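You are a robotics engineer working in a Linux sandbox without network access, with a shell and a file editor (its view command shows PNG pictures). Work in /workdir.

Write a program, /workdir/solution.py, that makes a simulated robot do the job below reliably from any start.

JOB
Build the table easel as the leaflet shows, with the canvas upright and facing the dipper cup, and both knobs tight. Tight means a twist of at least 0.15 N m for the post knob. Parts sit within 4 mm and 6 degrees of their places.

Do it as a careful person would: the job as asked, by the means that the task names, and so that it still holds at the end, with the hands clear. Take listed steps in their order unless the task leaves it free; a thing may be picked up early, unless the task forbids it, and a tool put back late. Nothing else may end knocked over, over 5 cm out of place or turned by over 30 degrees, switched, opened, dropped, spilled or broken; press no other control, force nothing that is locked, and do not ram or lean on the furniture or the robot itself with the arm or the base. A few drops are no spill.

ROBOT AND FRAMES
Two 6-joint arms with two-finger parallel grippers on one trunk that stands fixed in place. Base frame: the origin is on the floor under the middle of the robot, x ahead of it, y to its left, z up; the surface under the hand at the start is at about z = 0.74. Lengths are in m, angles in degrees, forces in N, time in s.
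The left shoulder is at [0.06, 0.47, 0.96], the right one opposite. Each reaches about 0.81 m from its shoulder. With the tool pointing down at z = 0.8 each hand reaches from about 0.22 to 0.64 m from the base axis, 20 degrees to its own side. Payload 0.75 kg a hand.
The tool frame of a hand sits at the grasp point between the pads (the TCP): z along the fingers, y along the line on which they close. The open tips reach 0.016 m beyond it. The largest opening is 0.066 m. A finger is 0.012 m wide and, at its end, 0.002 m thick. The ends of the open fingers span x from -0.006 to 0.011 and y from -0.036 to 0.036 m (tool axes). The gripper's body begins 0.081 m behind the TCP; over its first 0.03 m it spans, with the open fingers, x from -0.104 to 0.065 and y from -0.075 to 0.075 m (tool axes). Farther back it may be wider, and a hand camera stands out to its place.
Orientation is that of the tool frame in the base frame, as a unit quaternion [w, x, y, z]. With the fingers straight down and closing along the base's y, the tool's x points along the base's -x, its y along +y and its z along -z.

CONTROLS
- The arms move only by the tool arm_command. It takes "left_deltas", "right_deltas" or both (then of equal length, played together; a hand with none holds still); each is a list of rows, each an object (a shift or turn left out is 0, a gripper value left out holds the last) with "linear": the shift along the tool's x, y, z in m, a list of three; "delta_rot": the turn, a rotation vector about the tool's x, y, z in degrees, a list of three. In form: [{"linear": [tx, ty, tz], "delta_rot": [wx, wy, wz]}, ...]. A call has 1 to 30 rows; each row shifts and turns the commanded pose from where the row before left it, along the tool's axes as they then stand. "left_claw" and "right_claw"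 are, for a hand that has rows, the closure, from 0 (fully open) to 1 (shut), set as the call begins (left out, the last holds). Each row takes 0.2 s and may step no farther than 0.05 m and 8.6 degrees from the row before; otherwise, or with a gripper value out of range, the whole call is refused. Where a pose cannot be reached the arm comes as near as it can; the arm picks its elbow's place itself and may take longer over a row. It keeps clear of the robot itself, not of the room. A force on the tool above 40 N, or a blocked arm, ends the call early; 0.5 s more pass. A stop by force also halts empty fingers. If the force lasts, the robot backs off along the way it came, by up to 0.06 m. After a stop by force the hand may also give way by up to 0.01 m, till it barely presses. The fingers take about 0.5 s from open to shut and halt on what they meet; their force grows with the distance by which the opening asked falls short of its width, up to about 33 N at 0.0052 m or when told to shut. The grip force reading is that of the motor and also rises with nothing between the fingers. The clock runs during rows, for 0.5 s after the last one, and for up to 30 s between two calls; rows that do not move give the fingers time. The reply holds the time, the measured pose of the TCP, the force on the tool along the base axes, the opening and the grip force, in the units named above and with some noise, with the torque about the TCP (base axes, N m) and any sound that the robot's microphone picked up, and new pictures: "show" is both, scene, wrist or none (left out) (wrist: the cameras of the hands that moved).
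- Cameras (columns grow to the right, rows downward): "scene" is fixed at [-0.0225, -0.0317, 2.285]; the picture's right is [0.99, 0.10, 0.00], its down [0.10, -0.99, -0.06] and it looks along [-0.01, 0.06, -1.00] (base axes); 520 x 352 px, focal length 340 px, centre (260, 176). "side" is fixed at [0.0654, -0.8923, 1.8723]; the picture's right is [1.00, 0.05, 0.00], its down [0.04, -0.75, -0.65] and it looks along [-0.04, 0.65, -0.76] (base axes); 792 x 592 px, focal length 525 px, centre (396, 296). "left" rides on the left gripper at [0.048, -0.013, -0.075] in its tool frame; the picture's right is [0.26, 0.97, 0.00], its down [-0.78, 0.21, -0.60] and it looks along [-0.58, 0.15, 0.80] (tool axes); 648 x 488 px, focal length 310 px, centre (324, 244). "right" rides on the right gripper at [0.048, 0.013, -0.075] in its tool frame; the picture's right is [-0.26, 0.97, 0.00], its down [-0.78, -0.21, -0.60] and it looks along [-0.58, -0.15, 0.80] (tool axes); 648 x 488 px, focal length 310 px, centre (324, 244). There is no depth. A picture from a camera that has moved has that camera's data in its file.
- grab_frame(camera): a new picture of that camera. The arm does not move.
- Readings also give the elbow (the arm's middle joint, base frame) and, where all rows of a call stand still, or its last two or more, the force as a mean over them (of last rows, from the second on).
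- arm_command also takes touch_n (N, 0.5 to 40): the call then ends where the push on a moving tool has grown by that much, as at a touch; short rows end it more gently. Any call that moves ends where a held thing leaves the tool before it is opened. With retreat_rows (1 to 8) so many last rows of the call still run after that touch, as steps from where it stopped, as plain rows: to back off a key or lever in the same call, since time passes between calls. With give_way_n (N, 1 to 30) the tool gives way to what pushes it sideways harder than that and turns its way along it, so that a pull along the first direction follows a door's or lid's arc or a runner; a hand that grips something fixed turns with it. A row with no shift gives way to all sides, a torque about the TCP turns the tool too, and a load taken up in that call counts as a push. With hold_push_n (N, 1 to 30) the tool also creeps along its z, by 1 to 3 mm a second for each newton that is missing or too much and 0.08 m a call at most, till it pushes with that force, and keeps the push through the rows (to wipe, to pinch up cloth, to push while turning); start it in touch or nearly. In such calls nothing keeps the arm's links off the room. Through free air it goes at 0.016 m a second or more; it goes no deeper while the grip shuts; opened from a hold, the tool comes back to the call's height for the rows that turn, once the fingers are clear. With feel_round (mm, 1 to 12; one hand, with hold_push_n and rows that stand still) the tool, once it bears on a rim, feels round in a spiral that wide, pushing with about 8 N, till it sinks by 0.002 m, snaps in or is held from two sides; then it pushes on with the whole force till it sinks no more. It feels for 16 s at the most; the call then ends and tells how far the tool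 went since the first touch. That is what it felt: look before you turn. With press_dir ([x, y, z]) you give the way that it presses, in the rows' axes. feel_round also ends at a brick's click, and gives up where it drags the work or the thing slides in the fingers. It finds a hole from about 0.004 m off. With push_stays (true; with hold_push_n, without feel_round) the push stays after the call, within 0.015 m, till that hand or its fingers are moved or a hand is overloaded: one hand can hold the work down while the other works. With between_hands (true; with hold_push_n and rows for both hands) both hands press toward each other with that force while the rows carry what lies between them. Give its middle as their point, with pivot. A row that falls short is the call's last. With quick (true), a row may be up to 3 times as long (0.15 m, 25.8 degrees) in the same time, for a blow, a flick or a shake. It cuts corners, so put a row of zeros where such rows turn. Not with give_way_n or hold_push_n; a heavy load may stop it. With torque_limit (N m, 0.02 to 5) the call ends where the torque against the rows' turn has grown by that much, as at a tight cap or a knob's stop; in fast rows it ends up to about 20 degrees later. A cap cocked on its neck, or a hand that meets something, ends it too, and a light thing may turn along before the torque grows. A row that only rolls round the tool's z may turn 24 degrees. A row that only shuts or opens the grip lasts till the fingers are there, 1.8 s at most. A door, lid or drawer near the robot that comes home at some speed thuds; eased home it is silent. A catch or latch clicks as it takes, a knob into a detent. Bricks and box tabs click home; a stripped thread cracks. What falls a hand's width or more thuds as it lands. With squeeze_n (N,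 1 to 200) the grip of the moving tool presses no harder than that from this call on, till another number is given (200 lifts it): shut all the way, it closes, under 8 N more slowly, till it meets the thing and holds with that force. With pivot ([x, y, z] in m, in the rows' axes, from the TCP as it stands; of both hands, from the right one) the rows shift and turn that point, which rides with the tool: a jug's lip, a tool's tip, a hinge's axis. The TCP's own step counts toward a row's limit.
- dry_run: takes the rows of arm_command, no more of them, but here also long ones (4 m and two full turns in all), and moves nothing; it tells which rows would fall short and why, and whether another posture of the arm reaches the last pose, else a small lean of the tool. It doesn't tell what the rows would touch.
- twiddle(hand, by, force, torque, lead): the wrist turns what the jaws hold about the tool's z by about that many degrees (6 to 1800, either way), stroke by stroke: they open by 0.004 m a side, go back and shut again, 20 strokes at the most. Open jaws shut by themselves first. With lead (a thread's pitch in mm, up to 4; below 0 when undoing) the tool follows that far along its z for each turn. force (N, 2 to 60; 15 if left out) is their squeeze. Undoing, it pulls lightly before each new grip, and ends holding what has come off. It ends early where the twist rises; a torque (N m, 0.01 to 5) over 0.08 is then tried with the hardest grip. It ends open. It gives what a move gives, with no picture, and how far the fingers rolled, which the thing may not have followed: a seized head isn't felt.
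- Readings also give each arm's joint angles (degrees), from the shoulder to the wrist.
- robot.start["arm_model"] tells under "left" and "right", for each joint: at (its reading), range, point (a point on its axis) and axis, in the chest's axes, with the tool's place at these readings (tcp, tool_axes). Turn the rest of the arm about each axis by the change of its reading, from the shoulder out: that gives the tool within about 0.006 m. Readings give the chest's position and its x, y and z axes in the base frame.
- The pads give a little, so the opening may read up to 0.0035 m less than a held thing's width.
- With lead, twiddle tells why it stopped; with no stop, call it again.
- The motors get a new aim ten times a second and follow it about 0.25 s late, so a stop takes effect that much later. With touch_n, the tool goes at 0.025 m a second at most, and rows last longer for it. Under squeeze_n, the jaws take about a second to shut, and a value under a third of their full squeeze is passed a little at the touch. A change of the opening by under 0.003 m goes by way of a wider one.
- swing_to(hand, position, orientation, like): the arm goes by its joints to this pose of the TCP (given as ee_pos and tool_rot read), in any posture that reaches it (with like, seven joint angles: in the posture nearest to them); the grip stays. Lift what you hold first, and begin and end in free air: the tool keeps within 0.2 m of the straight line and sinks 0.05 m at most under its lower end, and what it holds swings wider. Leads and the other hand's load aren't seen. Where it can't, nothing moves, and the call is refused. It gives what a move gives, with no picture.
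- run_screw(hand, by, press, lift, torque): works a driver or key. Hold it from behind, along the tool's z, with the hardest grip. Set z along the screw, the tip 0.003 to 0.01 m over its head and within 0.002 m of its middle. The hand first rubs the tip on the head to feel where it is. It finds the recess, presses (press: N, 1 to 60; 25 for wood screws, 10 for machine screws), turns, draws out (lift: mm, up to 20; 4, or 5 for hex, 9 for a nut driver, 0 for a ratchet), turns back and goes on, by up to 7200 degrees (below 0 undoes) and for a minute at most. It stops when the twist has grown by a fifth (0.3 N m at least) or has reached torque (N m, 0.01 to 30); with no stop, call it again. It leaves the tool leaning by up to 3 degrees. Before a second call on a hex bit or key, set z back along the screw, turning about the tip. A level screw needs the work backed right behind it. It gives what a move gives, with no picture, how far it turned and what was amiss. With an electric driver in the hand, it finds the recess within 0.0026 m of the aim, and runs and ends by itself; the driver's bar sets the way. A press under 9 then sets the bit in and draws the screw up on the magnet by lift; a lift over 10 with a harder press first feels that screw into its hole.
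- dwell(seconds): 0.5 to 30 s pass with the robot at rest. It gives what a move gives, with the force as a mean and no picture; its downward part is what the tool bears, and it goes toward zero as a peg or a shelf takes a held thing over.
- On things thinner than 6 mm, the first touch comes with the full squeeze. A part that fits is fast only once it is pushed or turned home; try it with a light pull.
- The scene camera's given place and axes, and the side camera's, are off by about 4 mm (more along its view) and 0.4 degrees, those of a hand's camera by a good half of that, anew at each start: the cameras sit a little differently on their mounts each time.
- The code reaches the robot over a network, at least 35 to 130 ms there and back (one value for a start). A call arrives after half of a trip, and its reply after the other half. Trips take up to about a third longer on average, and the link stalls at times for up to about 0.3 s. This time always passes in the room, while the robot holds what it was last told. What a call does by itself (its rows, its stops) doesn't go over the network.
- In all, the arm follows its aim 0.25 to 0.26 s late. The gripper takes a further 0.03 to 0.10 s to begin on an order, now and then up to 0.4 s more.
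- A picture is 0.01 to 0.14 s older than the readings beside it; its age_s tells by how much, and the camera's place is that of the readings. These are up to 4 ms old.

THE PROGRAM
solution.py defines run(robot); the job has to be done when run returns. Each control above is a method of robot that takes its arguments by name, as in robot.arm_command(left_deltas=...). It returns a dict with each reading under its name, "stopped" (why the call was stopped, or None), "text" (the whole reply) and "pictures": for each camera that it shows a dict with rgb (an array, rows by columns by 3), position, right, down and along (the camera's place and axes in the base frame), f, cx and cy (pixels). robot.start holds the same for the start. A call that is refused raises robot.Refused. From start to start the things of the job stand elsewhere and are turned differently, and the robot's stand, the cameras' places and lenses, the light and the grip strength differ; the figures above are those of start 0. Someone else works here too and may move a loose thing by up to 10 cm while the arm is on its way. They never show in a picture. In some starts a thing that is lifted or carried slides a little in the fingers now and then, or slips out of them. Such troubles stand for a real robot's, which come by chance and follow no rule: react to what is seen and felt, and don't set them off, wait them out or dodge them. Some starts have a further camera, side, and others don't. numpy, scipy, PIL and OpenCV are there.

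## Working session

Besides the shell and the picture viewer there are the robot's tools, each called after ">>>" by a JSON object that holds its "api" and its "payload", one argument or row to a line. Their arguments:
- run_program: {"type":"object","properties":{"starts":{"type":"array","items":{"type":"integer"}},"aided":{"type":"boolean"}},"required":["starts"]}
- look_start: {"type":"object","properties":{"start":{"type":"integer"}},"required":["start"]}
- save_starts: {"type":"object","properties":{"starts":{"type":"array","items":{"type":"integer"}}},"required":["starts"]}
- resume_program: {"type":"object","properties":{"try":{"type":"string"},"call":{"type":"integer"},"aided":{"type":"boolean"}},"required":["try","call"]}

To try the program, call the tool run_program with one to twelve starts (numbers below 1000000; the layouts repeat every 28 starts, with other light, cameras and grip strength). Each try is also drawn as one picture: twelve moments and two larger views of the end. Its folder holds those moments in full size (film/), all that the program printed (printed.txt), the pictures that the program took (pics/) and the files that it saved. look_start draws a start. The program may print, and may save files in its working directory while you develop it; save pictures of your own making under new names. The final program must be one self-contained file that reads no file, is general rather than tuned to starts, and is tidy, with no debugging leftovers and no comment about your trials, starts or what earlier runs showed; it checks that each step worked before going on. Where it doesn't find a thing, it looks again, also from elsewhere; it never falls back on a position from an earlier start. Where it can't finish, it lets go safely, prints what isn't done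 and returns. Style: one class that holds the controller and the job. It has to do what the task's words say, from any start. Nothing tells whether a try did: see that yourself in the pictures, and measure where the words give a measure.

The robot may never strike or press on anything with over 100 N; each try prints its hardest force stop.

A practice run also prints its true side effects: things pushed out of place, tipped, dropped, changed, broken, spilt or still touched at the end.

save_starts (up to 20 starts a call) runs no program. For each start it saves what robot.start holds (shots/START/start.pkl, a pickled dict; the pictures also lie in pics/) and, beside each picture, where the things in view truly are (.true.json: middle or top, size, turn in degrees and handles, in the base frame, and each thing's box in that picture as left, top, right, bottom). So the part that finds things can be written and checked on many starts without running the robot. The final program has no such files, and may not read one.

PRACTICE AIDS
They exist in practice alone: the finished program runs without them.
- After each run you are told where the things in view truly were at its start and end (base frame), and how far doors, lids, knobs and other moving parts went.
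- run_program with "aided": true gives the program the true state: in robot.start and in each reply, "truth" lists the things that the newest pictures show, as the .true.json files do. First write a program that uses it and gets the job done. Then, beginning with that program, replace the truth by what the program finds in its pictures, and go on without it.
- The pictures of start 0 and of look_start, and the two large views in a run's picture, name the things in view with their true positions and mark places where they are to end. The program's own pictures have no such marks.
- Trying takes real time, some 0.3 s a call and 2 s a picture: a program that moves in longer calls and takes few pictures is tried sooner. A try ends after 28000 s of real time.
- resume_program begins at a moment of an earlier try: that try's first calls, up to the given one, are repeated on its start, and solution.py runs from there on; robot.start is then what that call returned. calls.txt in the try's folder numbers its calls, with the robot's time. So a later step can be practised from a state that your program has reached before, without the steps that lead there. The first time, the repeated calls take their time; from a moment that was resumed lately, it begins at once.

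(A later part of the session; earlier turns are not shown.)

```bash
cd /workdir && ls && wc -l src/*.py solution.py
```

```text
exp
lg
mk.py
mkx.sh
pics
py
runs
shots
solution.py
src
st
start0
tools
va
view
vm
   105 src/a_geometry.py
   109 src/b_arm.py
   201 src/c_models.py
   184 src/d_vision.py
   119 src/d_xsearch.py
   486 src/e_control.py
   178 src/f_afind.py
   231 src/f_plan.py
   314 src/g_handle.py
    88 src/i_job.py
     3 src/z_main.py
  2018 solution.py
  4036 total
```

```bash
cd /workdir && cat src/a_geometry.py src/b_arm.py src/c_models.py
```

```text
"""Builds the table easel with two arms, guided by the two hand cameras.

Lengths are in millimetres and angles in degrees; a pose is a 4 x 4 matrix.
"""
import contextlib
import functools
import itertools
import operator
from types import SimpleNamespace as Record

import cv2
import numpy as np
from scipy.linalg import block_diag
from scipy.optimize import least_squares
from scipy.spatial.distance import cdist
from scipy.spatial.transform import Rotation

TABLE = 740.0
X, Y, Z = 0, 1, 2
first, second = operator.itemgetter(0), operator.itemgetter(1)


# ---------------------------------------------------------------- poses

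def turn(axis, degrees):
    """Rotations about a coordinate axis, one for each angle given."""
    angle = np.radians(np.asarray(degrees, float))
    i, j = (axis + 1) % 3, (axis + 2) % 3
    pose = np.zeros(angle.shape + (4, 4))
    pose[..., axis, axis] = pose[..., 3, 3] = 1
    pose[..., i, i] = pose[..., j, j] = np.cos(angle)
    pose[..., j, i] = np.sin(angle)
    pose[..., i, j] = -np.sin(angle)
    return pose


def shift(x, y, z):
    offset = np.stack(np.broadcast_arrays(x, y, z), -1)
    pose = np.tile(np.eye(4), offset.shape[:-1] + (1, 1))
    pose[..., :3, 3] = offset
    return pose


def twist(motion):
    """The pose for a shift followed by a rotation vector."""
    motion = np.array(motion, float)
    pose = shift(motion[..., 0], motion[..., 1], motion[..., 2])
    rotations = Rotation.from_rotvec(motion[..., 3:].reshape(-1, 3), degrees=True)
    pose[..., :3, :3] = rotations.as_matrix().reshape(pose.shape[:-2] + (3, 3))
    return pose


def untwist(pose):
    rotations = Rotation.from_matrix(pose[..., :3, :3].reshape(-1, 3, 3))
    vectors = rotations.as_rotvec(degrees=True).reshape(pose.shape[:-2] + (3,))
    return np.concatenate([pose[..., :3, 3], vectors], -1)


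def inv(pose):
    return np.linalg.inv(pose)


def apply(pose, points):
    return points @ np.swapaxes(pose[..., :3, :3], -1, -2) + pose[..., None, :3, 3]


def norm(vectors):
    return np.sqrt(np.einsum("...i,...i", vectors, vectors))


def unit(vectors):
    return vectors / (norm(vectors)[..., None] + 1e-9)


def wrap(degrees):
    return (degrees + 180) % 360 - 180


def heading(pose):
    return np.degrees(np.arctan2(pose[..., 1, 0], pose[..., 0, 0]))


def on_table(x, y, yaw):
    return shift(x, y, TABLE) @ turn(Z, yaw)


def grid(*axes):
    """All combinations of the given values, one in each row."""
    return np.array(list(itertools.product(*map(np.atleast_1d, axes))), float)


def span(limit, step):
    return np.arange(-(limit // step), limit // step + 1) * step


def batches(count, size):
    return [slice(i, i + size) for i in range(0, count, size)]


def beyond_boxes(columns, boxes):
    """By axis, box and point: how far points, given as columns, lie outside the boxes."""
    low, high = boxes.T[0::2, :, None], boxes.T[1::2, :, None]
    return np.maximum(low - columns[:, None], columns[:, None] - high)


# ---------------------------------------------------------------- the arms

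HANDS = ("left", "right")
SIDE = {"left": -1, "right": 1}
SHOULDER = {"left": (60, 470, 960), "right": (60, -470, 960)}
CAMERA = {"left": twist([47.6, -12.6, -74.8, -31.16, -23.97, 72.48]),
          "right": twist([47.6, 12.6, -74.8, -25.67, -33.37, 100.87])}
LOWEST = np.array([-60, -95, 24, -168, -100, -168])
HIGHEST = np.array([150, 69, 160, 168, 121, 168])
PARKED = np.array([10.0, -30, 95, 0, 100, 0])
FULL_OPENING = 66.0
PAD = (3.0, 0.0, 6.0)
STAND_ZONES = np.array([(-400, 180, -800, 800, 0, 845), (-400, 185, 350, 590, 0, 865),
                        (-400, 185, -590, -350, 0, 865), (-400, 145, 385, 555, 0, 1010),
                        (-400, 145, -555, -385, 0, 1010), (-400, 20, -80, 80, 0, 2000)])

# One finger, y counted outward from its pad: two convex pieces as its camera sees it.
FINGER_OUTLINE = (
    np.array([(-2, 0, 16), (8, 0, 16), (8, 2, 16), (-14, 2, -60), (18, 24, -32), (-10, 60, -60)]),
    np.array([(4, 2, -30), (24, 27, -40), (28, 26, -49), (0, 3, -60), (0, 60, -60)]))
# Balls (x, y, z, radius) that fill a finger, and the rest of the right hand.
FINGER_BALLS = np.array([
    (0, 2, 14, 2), (6, 2, 14, 2), (0, 3, 7, 4), (7, 3, 7, 4), (-1, 5, -3, 6), (8, 5, -3, 6),
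    (-1, 8, -15, 8), (10, 8, -15, 8), (-2, 13, -30, 12), (14, 13, -30, 12),
    (-8, 16, -48, 15), (17, 16, -44, 15)], float)
HAND_BALLS = np.vstack([
    grid((-8, 8), span(60, 15), -81, 17),
    grid((50, 60), 13, (-77, -88), 9), [(32, 13, -85, 7)],
    [(x, y, z, 11) for x, z in ((-99, -113), (-103, -120), (-85, -120), (-74, -129), (-55, -126))
     for y in (-11, 0, 11)],
    [(-14, 0, -112, 30), (-5, 0, -145, 32), (0, 0, -175, 36), (0, 0, -205, 42)]])


def links(hand, joints):
    """Poses of the upper arm, the forearm and the tool."""
    side, q = SIDE[hand], np.moveaxis(np.asarray(joints, float), -1, 0)
    upper = shift(*SHOULDER[hand]) @ turn(Z, side * q[0]) @ turn(Y, q[1])
    fore = upper @ shift(60, 0, 300) @ turn(Y, q[2] - 90)
    wrist = fore @ shift(300, 0, 0) @ turn(X, side * q[3]) @ turn(Y, q[4]) @ turn(X, side * q[5])
    return upper, fore, wrist @ shift(200, 0, 0) @ turn(Y, 90)


def tool_pose(hand, joints):
    return links(hand, joints)[2]


def joint_angles(hand, tool, bend):
    """Joints for tool poses, with the wrist bent up (-1) or down (+1); NaN out of reach."""
    side, upper, fore = SIDE[hand], np.hypot(60, 300), 300.0
    wrist = tool[..., :3, 3] - 200 * tool[..., :3, 2] - SHOULDER[hand]
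    cosine = (norm(wrist) ** 2 - upper ** 2 - fore ** 2) / (2 * upper * fore)
    elbow = np.arccos(np.where(abs(cosine) <= 1, cosine, np.nan))
    crank = np.arctan2(60, 300)
    swivel = np.degrees(np.arctan2(wrist[..., 1], wrist[..., 0]))
    q2 = np.degrees(np.arctan2(norm(wrist[..., :2]), wrist[..., 2]) - crank
                    - np.arctan2(fore * np.sin(elbow), upper + fore * np.cos(elbow)))
    q3 = np.degrees(elbow + crank)
    m = turn(Y, 90 - q2 - q3) @ turn(Z, -swivel) @ tool @ turn(Y, -90)
    q4 = np.degrees(np.arctan2(bend * m[..., 1, 0], -bend * m[..., 2, 0]))
    q5 = np.degrees(np.arccos(np.clip(m[..., 0, 0], -1, 1))) * bend
    q6 = np.degrees(np.arctan2(bend * m[..., 0, 1], bend * m[..., 0, 2]))
    return np.stack([side * swivel, q2, q3, side * q4, q5, side * q6], -1)


def slack(joints):
    """Degrees left to the nearest joint limit or to a straight wrist; below 0 if unusable."""
    room = np.minimum(joints - LOWEST, HIGHEST - joints).min(-1)
    return np.nan_to_num(np.minimum(room, abs(joints[..., 4]) - 14), nan=-1.0)


def lag(hand, joints, way):
    """How far the soft joints come to rest from their aim after turning the given way."""
    upper, fore, tool = links(hand, joints)
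    shoulder, elbow, wrist = upper[:3, 3], fore[:3, 3], tool[:3, 3] - 200 * tool[:3, 2]
    roll = SIDE[hand] * np.array([fore[:3, 0], tool[:3, 2]])
    pitch = (fore @ turn(X, SIDE[hand] * joints[3]))[:3, 1]
    axes = np.array([(0, 0, 1), upper[:3, 1], upper[:3, 1], roll[0], pitch, roll[1]])
    pivots = np.array([shoulder, shoulder, elbow, wrist, wrist, wrist])
    weights = ((2, 7.8, 0.3 * shoulder + 0.7 * elbow), (3, 7.4, 0.45 * elbow + 0.55 * wrist),
               (6, 6.4, wrist + tool[:3, :3] @ (-12, 0, 75)))
    load = np.zeros(6)
    for bearers, newtons, centre in weights:
        load[:bearers] += (np.cross(centre - pivots, (0, 0, -newtons / 1000)) * axes).sum(1)[:bearers]
    sag = (0, .15, .15, 0, -.1, 0) + load * (0, .148, .087, 1.1, .9, 2)
    friction = (.14, .2, .05, .24, .24, .2) + abs(load) * (0, .094, .148, .2, 0, 0)
    return sag - way * friction


def hand_balls(hand, opening):
    finger = FINGER_BALLS + (0, opening / 2, 0, 0)
    return np.vstack([finger, finger * (1, -1, 1, 1), HAND_BALLS * (1, SIDE[hand], 1, 1)])


def moved_balls(pose, balls):
    centres = apply(pose, balls[:, :3])
    return np.concatenate([centres, np.broadcast_to(balls[:, 3:], centres.shape[:-1] + (1,))], -1)


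def stand_gap(hand, joints, opening):
    """How far the hand stays out of the zones that the robot keeps clear round its own stand."""
    side = opening / 2
    corners = np.vstack([
        grid((-6, 11), (-side - 3, side + 3), 16, 0), grid((-20, 26), (-side - 25, side + 25), -45, 0),
        grid((-20, 20), span(75, 75), -81, 0), hand_balls(hand, opening)[-21:]])
    points = apply(tool_pose(hand, joints), corners[:, :3])
    beyond = beyond_boxes(points.reshape(-1, 3).T, STAND_ZONES).max(0).min(0)
    return (beyond.reshape(points.shape[:-1]) - corners[:, 3]).min(-1)


# ---------------------------------------------------------------- shapes of the things
# A box is (x0, x1, y0, y1, z0, z1). An edge is (start, end, facing, bulge): it shows only from the
# side that it faces, and with a bulge it is the outline of a cylinder round the line given.

def edge(start, end, facing=(0, 0, 0), bulge=0):
    return [(start, end, facing, bulge)]


def rim(box, z):
    corners = [(box[0], box[2], z), (box[1], box[2], z), (box[1], box[3], z), (box[0], box[3], z)]
    return sum((edge(corners[i - 1], corners[i]) for i in range(4)), [])


def uprights(box):
    return sum((edge((x, y, box[4]), (x, y, box[5])) for x in box[:2] for y in box[2:4]), [])


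def wireframe(box):
    return rim(box, box[4]) + rim(box, box[5]) + uprights(box)


def ring(x, y, z, radius, facing=0):
    """A level circle; facing 1 or -1 keeps only its near or its far half."""
    angles = np.linspace(0, 2 * np.pi, 21)
    rays = np.c_[np.cos(angles), np.sin(angles), 0 * angles]
    points = (x, y, z) + radius * 1.004 * rays
    return sum((edge(points[i], points[i + 1], facing * (rays[i] + rays[i + 1]))
                for i in range(20)), [])


def flanks(radius, z0, z1):
    return sum((edge((0, 0, z0), (0, 0, z1), bulge=side * radius) for side in (-1, 1)), [])


def block(half_x, half_y, z0, z1, x=0, y=0):
    return (x - half_x, x + half_x, y - half_y, y + half_y, z0, z1)


def carve(box, pockets):
    """The boxes that are left of a box with the pockets cut out."""
    pieces = [list(box)]
    for pocket in pockets:
        rest = []
        for piece in pieces:
            if any(pocket[i] >= piece[i + 1] or pocket[i + 1] <= piece[i] for i in (0, 2, 4)):
                rest.append(piece)
                continue
            for i in range(6):
                if (pocket[i] - piece[i]) * (-1) ** i > 0:
                    rest.append(piece[:i ^ 1] + [pocket[i]] + piece[(i ^ 1) + 1:])
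                    piece[i] = pocket[i]
        pieces = rest
    return pieces


def shape(edges, bounds, solids=None, spacing=3.0, rounding=0.0, **traits):
    """A model: points along its edges with the outer faces that they lie on, boxes that bound it
    and boxes that block the view."""
    rows = []
    for start, end, facing, bulge in edges:
        line = np.subtract(end, start)
        count = max(1, int(norm(line) / spacing))
        weight = min(1.0, (6 / count) ** 0.8)
        rows += [[*(start + line * (i + 1) / (count + 1)), *unit(line), *facing, bulge, weight]
                 for i in range(count)]
    rows, bounds = np.array(rows), np.array(bounds, float)
    balls = []
    for low, high in zip(bounds[:, 0::2], bounds[:, 1::2]):
        radius = min(high - low) / 2
        cells = [np.linspace(a + radius, b - radius, int(np.ceil((b - a) / radius / 1.6 - 0.3)))
                 for a, b in zip(low, high)]
        balls.append(grid(*cells, radius))
    low, high = bounds[:, 0::2].min(0), bounds[:, 1::2].max(0)
    faces = 1.0 * np.isclose(rows[:, :3], high) - np.isclose(rows[:, :3], low)
    return Record(points=rows[:, :3], along=rows[:, 3:6], facing=rows[:, 6:9], bulge=rows[:, 9],
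                  faces=faces, rounding=rounding * (norm(faces) > 1.1),
                  weight=rows[:, 10], bounds=bounds, balls=np.vstack(balls),
                  solids=bounds if solids is None else np.array(solids, float),
                  middle=(low + high) / 2, size=high - low, **traits)


def carved(body, pockets, **traits):
    edges = wireframe(body)
    for pocket in pockets:
        edges += wireframe(pocket)
    open_ended = [pocket[:4] + (pocket[4] or -1, pocket[5] + 1) for pocket in pockets]
    return shape(edges, [body], carve(body, open_ended), **traits)


POSTS_AT = (-80, 80)
POST_LINE = 22.0
PLATE, BLOCK_TOP = 20.3, 37.7
WOOD_LENGTH, POST_LENGTH = 186.0, 210.0
RECESS_AT = -44.0


def foot_shape():
    boxes = [block(109.9, 74.9, 5, PLATE)]
    boxes += [block(17.7, 29.6, PLATE, BLOCK_TOP, x, POST_LINE) for x in POSTS_AT]
    edges = sum(map(wireframe, boxes), []) + ring(0, RECESS_AT, PLATE, 20.3)
    for x in POSTS_AT:
        edges += rim(block(7.3, 7.3, 0, 0, x, POST_LINE), BLOCK_TOP)
    return shape(edges, boxes, spacing=4.0, period=360)


def post_shape():
    wood, stud = block(7, 7, 0, WOOD_LENGTH), block(3, 3, WOOD_LENGTH, POST_LENGTH)
    shaft, ends = block(7, 7, 2, WOOD_LENGTH - 3.3), block(5.6, 5.6, 0, WOOD_LENGTH)
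    edges = wireframe(shaft) + rim(ends, 0) + rim(ends, WOOD_LENGTH)
    return shape(edges + flanks(2.85, WOOD_LENGTH, POST_LENGTH - 3), [wood, stud], [shaft, ends],
                 spacing=2.0, period=90)


def rail_shape():
    body = block(100, 12, 0, 12)
    return shape(wireframe(body) + ring(-80, 0, 12, 3.6) + ring(80, 0, 12, 3.6), [body], period=180)


def round_shape(bore, *drums):
    """Cylinders (radius, z0, z1), the widest first and with a bore in its top."""
    radius, _, height = drums[0]
    edges = ring(0, 0, height, radius) + ring(0, 0, height, bore)
    cores = []
    for r, z0, z1 in drums:
        edges += ring(0, 0, z0, r, 1) + flanks(r, z0, z1)
        cores += [block(r * a, r * b, z0, z1) for a, b in ((.95, .26), (.7, .7), (.26, .95))]
    bounds = [block(radius * a, radius * b, 0, height) for a, b in ((1, .4), (.75, .75), (.4, 1))]
    return shape(edges, bounds, cores, period=15)


def leaflet_shape():
    """A sheet that leans back on its stand, filled out with steps."""
    corners = [(-210, -96, 1), (210, -96, 1), (210, 57, 265), (-210, 57, 265)]
    edges = sum((edge(corners[i - 1], corners[i]) for i in range(4)), [])
    steps = np.array([(-210, 210, -97 + 19 * i, 97, 0, 33.3 * (i + 1)) for i in range(8)])
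    return shape(edges, steps, steps + (2, -2, 22, -36, 0, -2), spacing=8.0, period=360)


def holes(y, height):
    return [block(7.5, 7.5, 0, height, x, y) for x in POSTS_AT]


SHAPES = {
    "foot": foot_shape(),
    "post": post_shape(),
    "collar": carved(block(13, 13, 0, 26), [block(7.7, 7.7, 0, 26)], spacing=2.0, rounding=1.0,
                     period=90),
    "ledge": carved(block(100, 24, 0, 16), holes(10, 16) + [
        block(61, 9, 11.5, 16, y=10), block(90, 6, 12, 16, y=-12)], period=360),
    "canvas": carved(block(60, 8, 0, 90), [], period=360),
    "clamp": carved(block(100, 14, 0, 16), holes(0, 16) + [block(61, 9, 0, 4)], period=180),
    "rail": rail_shape(),
    "knob": round_shape(3.45, (12.75, 4.7, 16), (8, 0, 4.7)),
    "cup": round_shape(18.2, (19, 0, 28)),
    "leaflet": leaflet_shape(),
    "holder": carved(block(60, 40, 0, 26), [block(8, 8, 6, 26, x) for x in (-35, 35)], period=180),
    "rest": carved(block(50, 30, 0, 16), [], period=180),
}


def obstacle(*boxes):
    boxes = np.array(boxes, float)
    low, high = boxes[:, 0::2].min(0), boxes[:, 1::2].max(0)
    model = Record(bounds=boxes, solids=boxes[:0], middle=(low + high) / 2, size=high - low)
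    return Record(kind="obstacle", shape=model, pose=np.eye(4), seat=None)


TABLE_TOP = obstacle((-400, 1500, -1500, 1500, 0, TABLE))
PLATFORM = obstacle((-400, 168, -800, 800, 0, 830))
UNSEEN = obstacle((170, 1000, -900, 900, 0, 960), (570, 1000, -900, 900, 0, 1010))


def gaps(balls, things):
    """For each set of balls, the least distance to the things, up to 40."""
    columns = np.ascontiguousarray(balls.reshape(-1, 4).T)
    centres, radii = columns[:3], columns[3]
    least = np.full(len(radii), 40.0)
    for thing in things:
        axes, model = thing.pose[:3, :3], thing.shape
        middle, reach = axes @ model.middle + thing.pose[:3, 3], abs(axes) @ model.size / 2 + 40
        near = np.arange(len(radii))
        for axis in (Z, Y, X):
            near = near[abs(centres[axis, near] - middle[axis]) - radii[near] < reach[axis]]
        if len(near):
            local = axes.T @ (centres[:, near] - thing.pose[:3, 3:])
            squares = (np.maximum(beyond_boxes(local, model.bounds), 0) ** 2).sum(0).min(0)
            least[near] = np.minimum(least[near], np.sqrt(squares) - radii[near])
    return least.reshape(balls.shape[:-1]).min(-1)


def gaps_between(balls, others):
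    """For each set of balls, the least distance to the other balls."""
    apart = (cdist(others[:, :3], balls[..., :3].reshape(-1, 3)) - others[:, 3:]).min(0)
    return (apart.reshape(balls.shape[:-1]) - balls[..., 3]).min(-1)


def gap_to(thing, others, poses=None):
    """The least distance from a thing, at its own pose or at each of these, to the others."""
    return gaps(moved_balls(thing.pose if poses is None else poses, thing.shape.balls), others)
```

```bash
cd /workdir && cat src/d_vision.py src/d_xsearch.py
```

```text
# ---------------------------------------------------------------- seeing

# How firmly a camera or a thing is held: the inverse of its play along and about its own axes.
STEADY, ADRIFT, UNKNOWN, ASKEW, ON_TABLE, ON_SITE, MOUNTED, BETWEEN_PADS = (
    np.diag(1 / np.array(play)) for play in (
        (.25, .25, .25, .07, .07, .07), (2, 2, 2, .4, .4, .4), (30, 30, 30, 8, 8, 8),
        (4, 4, 4, 2, 2, 2), (8, 8, .7, .2, .2, 8), (3, 3, 1.5, .4, .4, 1.5), (.4, .4, .5, .4, .4, 1.5),
        (2, .7, 2, .6, 2, .6)))
GRAZING = 0.12


def project(view, points):
    """Pixels of points given in the camera's frame."""
    return points[..., :2] / np.maximum(points[..., 2:], 5) * view.focal + view.centre


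def finger_free(view, mount, opening):
    """The pixels that the hand's own fingers leave free."""
    covered = np.zeros(view.image.shape[:2], np.uint8)
    for piece, side in itertools.product(FINGER_OUTLINE, (-1, 1)):
        pixels = project(view, apply(inv(mount), (piece + (0, opening / 2, 0)) * (1, side, 1)))
        cv2.fillConvexPoly(covered, cv2.convexHull(pixels.round().astype(np.int32)), 1)
    return cv2.dilate(covered, np.ones((13, 13), np.uint8)) == 0


def blocked(points, eye, things, balls):
    """Which points are hidden from the eye by the things or by the balls."""
    rays = points - eye

    def meeting(centres, radii):
        ahead = (centres - eye) @ unit(rays).T
        depth = np.clip(ahead, 0, norm(rays))
        return (norm(centres - eye) ** 2 - radii ** 2)[:, None] < depth * (2 * ahead - depth)

    hidden = meeting(balls[:, :3], balls[:, 3] + 2).any(0) if len(balls) else np.zeros(len(rays), bool)
    middles = np.array([thing.pose[:3] @ (*thing.shape.middle, 1) for thing in things])
    reaches = norm(np.array([thing.shape.size for thing in things])) / 2
    for thing, near in zip(things, meeting(middles, reaches)):
        if near.any():
            axes, boxes = thing.pose[:3, :3].T, thing.shape.solids
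            start, way = axes @ (eye - thing.pose[:3, 3]), (axes @ rays[near].T)[:, None] + 1e-9
            a, b = ((corner - start).T[..., None] / way
                    for corner in (boxes[:, 0::2] + 0.03, boxes[:, 1::2] - 0.03))
            enter, leave = np.minimum(a, b).max(0), np.maximum(a, b).min(0)
            hidden[near] |= ((leave > np.maximum(enter, 0)) & (enter < 1)).any(0)
    return hidden


def outline(view, thing, scene):
    """The thing's edge points that the view should show, with their pixels and normals there.
    Of a face that is seen at a grazing angle, only the silhouette counts."""
    model, relative = thing.shape, inv(view.pose) @ thing.pose
    sight = unit(inv(relative)[:3, 3] - model.points)
    aside, aspect = unit(np.cross(model.along, sight)), model.faces * sight
    silhouette = (aspect < 0).any(1)
    sharp = model.points + model.bulge[:, None] * aside
    outward = np.where(silhouette[:, None], aside * (aside * model.faces).sum(1)[:, None], model.faces)
    points = sharp + model.rounding[:, None] * (unit(outward) - model.faces)
    seen = apply(relative, points)
    pixels = project(view, seen)
    height, width = view.free.shape
    shown = ((seen[:, 2] > 20) & (pixels > 4).all(1) & (pixels < (width - 5, height - 5)).all(1)
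             & ((model.facing * sight).sum(1) >= 0)
             & (silhouette | ~((aspect > 0) & (aspect < GRAZING)).any(1)))
    shown[shown] = view.free[tuple(pixels[shown].round().astype(int).T[::-1])]
    screens = [thing] + [other for other in scene if other is not thing]
    shown[shown] = ~blocked(apply(thing.pose, sharp[shown]), view.pose[:3, 3], screens, view.balls)
    ahead = project(view, apply(relative, points + model.along)) - pixels
    shown &= norm(ahead) > 0.1
    return Record(points=points[shown], along=model.along[shown], pixels=pixels[shown],
                  weight=(model.weight * np.minimum(norm(ahead), 1))[shown],
                  normals=unit(ahead[shown, ::-1] * (-1, 1)))


def seek_edges(view, pixels, normals, reach):
    """Offsets along the normals to the best edge within reach, and the edges' contrast."""
    steps = np.arange(-reach - 1, reach + 1.01, 0.5)
    colours = 0
    for aside in (-1.5, 0, 1.5):
        spots = (pixels + aside * normals[:, ::-1] * (1, -1))[:, None]
        spots = (spots + steps[:, None] * normals[:, None]).astype(np.float32)
        colours = colours + 1.0 * cv2.remap(view.image, spots, None, cv2.INTER_LINEAR,
                                            borderMode=cv2.BORDER_REPLICATE)
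    slope = norm(colours[:, 2:] - colours[:, :-2]) / 1.73 / (colours.mean((1, 2))[:, None] + 75)
    before, here, after, steps = slope[:, :-2], slope[:, 1:-1], slope[:, 2:], steps[2:-2]
    merit = ((here >= before) & (here > after)) * np.minimum(here, 0.15 + 0.1 * here)
    best = np.arange(len(pixels)), (merit * np.exp(-0.8 * (steps / reach) ** 2)).argmax(1)
    curve = np.minimum(before[best] - 2 * here[best] + after[best], -1e-6)
    return steps[best[1]] + 0.25 * np.clip((before[best] - after[best]) / curve, -1, 1), merit[best]


def edge_maps(image, free, spread):
    """Edge strength in per cent, for each of twelve directions of the edge's normal."""
    light = np.log(image.astype(np.float32) + 25)
    gx, gy = (cv2.Sobel(light, cv2.CV_32F, *order) / 8 for order in ((1, 0), (0, 1)))
    xx, xy, yy = (np.einsum("ijk,ijk->ij", a, b) for a, b in ((gx, gx), (gx, gy), (gy, gy)))
    strength = np.minimum(1000 * np.sqrt(xx + yy), 100) * free
    direction, brush = np.arctan2(2 * xy, xx - yy), np.ones((spread, spread), np.uint8)
    maps = (strength * np.clip(4 * np.cos(direction - k * np.pi / 6) - 2.6, 0, 1) for k in range(12))
    return np.array([cv2.GaussianBlur(cv2.dilate(m.astype(np.uint8), brush), (0, 0), 1) for m in maps])


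def direction_bin(along):
    return np.round(np.arctan2(along[..., 0], -along[..., 1]) * 12 / np.pi).astype(int) % 12


def hunt(views, things, frame, motions, scene):
    """Of these small motions in the given frame, the one that lays the things best on the
    pictures' edges."""
    moves = frame @ twist(motions) @ inv(frame)
    merit = -0.05 * norm(motions)
    for view, thing in itertools.product(views, things):
        seen = outline(view, thing, scene)
        if view.maps is None:
            view.maps = edge_maps(view.image, view.free, 3)
        stride = len(seen.points) // 150 + 1
        points, along, weight = seen.points[::stride], seen.along[::stride], seen.weight[::stride]
        for some in batches(len(moves), 500):
            relative = inv(view.pose) @ moves[some] @ thing.pose
            pixels = project(view, apply(relative, points))
            ways = direction_bin(project(view, apply(relative, points + along)) - pixels)
            at = np.clip(pixels.round().astype(int), 0, np.array(view.free.shape[::-1]) - 1)
            merit[some] += view.maps[ways, at[..., 1], at[..., 0]] @ weight * stride / 100
    return moves[merit.argmax()]


def carried_over(pose):
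    """The matrix that turns a small motion of a frame into that of another frame at this pose."""
    back = pose[:3, :3].T
    lever = np.radians(back @ np.cross(pose[:3, 3], np.eye(3)))
    return np.block([[back, lever], [0 * back, back]])


def fit(views, loose, scene, reaches=(5, 4, 3, 2, 2), view_holds=None):
    """Lays the things' edges on the pictures. `loose` pairs each thing with how firmly it is held:
    to its seat if the foot comes first, else to its present pose.
    Sets each thing's `support`, the share of its edges that were found, and
    `doubt`, the covariance of its pose."""
    items = [thing for thing, _ in loose] + list(views)
    firm = block_diag(*(hold for _, hold in loose), *(view_holds or [STEADY] * len(views)))
    seated = [i for i, (thing, _) in enumerate(loose)
              if thing.seat is not None and items[0].kind == "foot"]
    expected = np.array([item.pose for item in items])
    for reach in reaches:
        marks = []
        for i, j in itertools.product(range(len(loose)), range(len(loose), len(items))):
            seen = outline(items[j], items[i], scene)
            if len(seen.points):
                offsets, contrast = seek_edges(items[j], seen.pixels, seen.normals, reach)
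                seen.pixels += offsets[:, None] * seen.normals
                seen.clear = np.clip(contrast / 0.07, 0, 1) ** 2
                marks.append((i, j, seen))
        for _ in range(3):
            ties = np.eye(len(firm))
            for i in seated:
                expected[i] = items[0].pose @ items[i].seat
                ties[6 * i:6 * i + 6, :6] = -carried_over(items[i].seat)
            strain = untwist(inv(expected) @ np.array([item.pose for item in items])).ravel()
            ties = firm @ ties
            normal, pull = ties.T @ ties, -ties.T @ firm @ strain
            for i, j, seen in marks:
                view, relative = items[j], inv(items[j].pose) @ items[i].pose
                points = apply(relative, seen.points)
                seen.error = ((seen.pixels - project(view, points)) * seen.normals).sum(1)
                slant = (seen.normals * points[:, :2]).sum(1) / points[:, 2]
                push = np.c_[seen.normals, -slant] * view.focal / points[:, 2:]
                local = push @ relative[:3, :3]
                rates = np.c_[local, np.radians(np.cross(seen.points, local)),
                              -push, -np.radians(np.cross(points, push))]
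                weight = seen.weight * seen.clear / (1 + (seen.error / (0.3 * reach)) ** 2)
                at = np.r_[6 * i:6 * i + 6, 6 * j:6 * j + 6]
                normal[np.ix_(at, at)] += rates.T @ (rates * weight[:, None])
                pull[at] += rates.T @ (weight * seen.error)
            for item, step in zip(items, np.linalg.solve(normal, pull).reshape(-1, 6)):
                item.pose = item.pose @ twist(step)
    doubt = inv(normal)
    for i, (thing, _) in enumerate(loose):
        own = [seen for k, _, seen in marks if k == i]
        thing.shown = sum(seen.weight.sum() for seen in own)
        found = sum(seen.weight @ (seen.clear * (abs(seen.error) < 1.2)) for seen in own)
        thing.support = found / (thing.shown + 2)
        thing.doubt = doubt[6 * i:6 * i + 6, 6 * i:6 * i + 6]


# ---------------------------------------------------------------- searching the table

CELL = 2.0
CELLS = np.dstack(np.meshgrid(np.arange(150, 830, CELL), span(700, CELL), indexing="ij"))
UPRIGHT = 12


def edge_mosaic(views, level):
    """How well the views agree on an edge at each cell of a level plane: a map for each of twelve
    level directions and one for upright edges."""
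    spots = np.dstack([CELLS, np.full(CELLS.shape[:2], TABLE + level)]).astype(np.float32)
    total = np.zeros((13,) + spots.shape[:2], np.float32)
    count = np.full(spots.shape[:2], 0.15, np.float32)
    for view in views:
        pixels = project(view, apply(inv(view.pose).astype(np.float32), spots)).astype(np.float32)
        free = cv2.erode(cv2.remap(view.free.astype(np.uint8), pixels, None, cv2.INTER_NEAREST),
                         np.ones((3, 3), np.uint8))
        rays = spots - view.pose[:3, 3].astype(np.float32)
        weight = free * np.clip((650 - norm(rays)) / 250, 0, 1)
        x, y, width, height = cv2.boundingRect((weight > 0).astype(np.uint8))
        if width and height:
            part = np.s_[..., y:y + height, x:x + width]
            rays = rays[part[1:]]
            plan = cv2.remap(view.image, pixels[part[1:]], None, cv2.INTER_LINEAR)
            maps = edge_maps(plan, 1, 2).astype(np.int8)
            maps -= np.roll(maps, 6, axis=0) // 2
            radial = np.take_along_axis(maps, direction_bin(rays[None, ..., 1::-1]), 0)
            for layer, added in zip(total[part], [*maps, *radial]):
                layer += added * weight[part]
            count[part] += weight[part]
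    return np.array([np.round(layer / count).astype(np.int8) for layer in total])


def mosaics(views):
    return functools.cache(functools.partial(edge_mosaic, views))


def table_front(mosaic):
    """Where the table begins: at the last of the edges that run right across before the robot."""
    across = np.median(mosaic(0)[6, :80, 150:-150], axis=1)
    return CELLS[np.flatnonzero(across > 45).max(initial=0), 0, X]


def template(model, lying):
    """Points of a model that show from above when it lies this way, with directions and weights."""
    thing = Record(shape=model, pose=lying)
    points, along = apply(lying, model.points), model.along @ lying[:3, :3].T
    shown = np.mean([~blocked(points, np.array([x, y, 900]), [thing], [])
                     for x, y in grid((-250, 250), (-250, 250))], axis=0)
    level = (abs(along[:, 2]) < 0.3) & (shown > 0.6) & ~model.facing.any(1) & (model.bulge == 0)
    upright = (abs(along[:, 2]) > 0.99) & (points[:, 2] > 40) & (model.bulge == 0)
    weight = np.sqrt(model.weight) * (level + 0.5 * upright)
    picks = np.searchsorted(np.cumsum(weight), np.linspace(0, weight.sum(), 82)[1:-1])
    return points[picks], along[picks]


def likely_poses(mosaic, model, lying, count):
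    """The poses at which a model that lies this way fits the table's edge mosaics best."""
    points, along = template(model, lying)
    reach = norm(points[:, :2]).max()
    period = model.period if is_level(lying) else 360
    yaws = np.arange(0, period, min(15, np.degrees(4 / reach)))
    border = int(reach / CELL) + 1
    rows, columns = CELLS.shape[:2]
    levels = [6 * round(z / 6) if z < 40 else 24 * round(z / 24) for z in points[:, 2]]
    best, best_yaw = np.zeros((2, rows, columns), np.float32)
    for yaw in yaws:
        offsets = border - np.round(apply(turn(Z, yaw), points) / CELL).astype(int)
        ways = direction_bin(apply(turn(Z, yaw), along)[:, 1::-1])
        ways[abs(along[:, 2]) > 0.9] = UPRIGHT
        merit = np.zeros((rows + 2 * border, columns + 2 * border), np.int16)
        for z, way, (i, j, _) in zip(levels, ways, offsets):
            merit[i:i + rows, j:j + columns] += mosaic(z)[way]
        merit = merit[border:-border, border:-border] / np.float32(100 * len(points))
        best_yaw[merit > best] = yaw
        best = np.maximum(best, merit)
    apart = 9 + 2 * int(reach / 25)
    peaks = np.argwhere((best == cv2.dilate(best, np.ones((apart, apart), np.uint8))) & (best > 0))
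    peaks = peaks[np.argsort(-best[tuple(peaks.T)])[:count]]
    return [(best[i, j], on_table(*CELLS[i, j], best_yaw[i, j]) @ lying) for i, j in peaks]


def is_level(pose):
    return pose[Z, Z] > 0.999


def roll_of(pose):
    """The quarter turns about its x axis by which a thing lies rolled over, in degrees."""
    return 90 * np.round(np.degrees(np.arctan2(pose[Z, Y], pose[Z, Z])) / 90)


def lying_poses(model, rolls, pitches=0, heights=0):
    """Poses of a model over a level spot: rolled over, propped up at one end or lying on something."""
    roll, pitch, height = grid(rolls, pitches, heights).T
    poses = turn(Y, pitch) @ turn(X, roll) @ shift(*-model.middle)
    return shift(0, 0, height - apply(poses, model.points)[..., Z].min(-1)) @ poses


def support_at(pose):
    """How firmly its support holds a thing at this pose."""
    return ON_TABLE if is_level(pose) else ASKEW


def best_views(views, thing, scene, count=6):
    return sorted(views, key=lambda view: -outline(view, thing, scene).weight.sum())[:count]


def colour_of(views, thing, points, scene):
    """The colour at these points of a thing, in proportion to the middling colour of each picture."""
    points, colours = apply(thing.pose, points), []
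    for view in views:
        pixels = project(view, apply(inv(view.pose), points)).round().astype(int)
        shown = ((pixels >= 0) & (pixels < view.free.shape[::-1])).all(1)
        shown &= ~blocked(points, view.pose[:3, 3], scene + [thing], view.balls)
        at = tuple(pixels[shown].T[::-1])
        colours.append(view.image[at][view.free[at]] / np.median(view.image[view.free][::17], axis=0))
    return np.vstack(colours)
```

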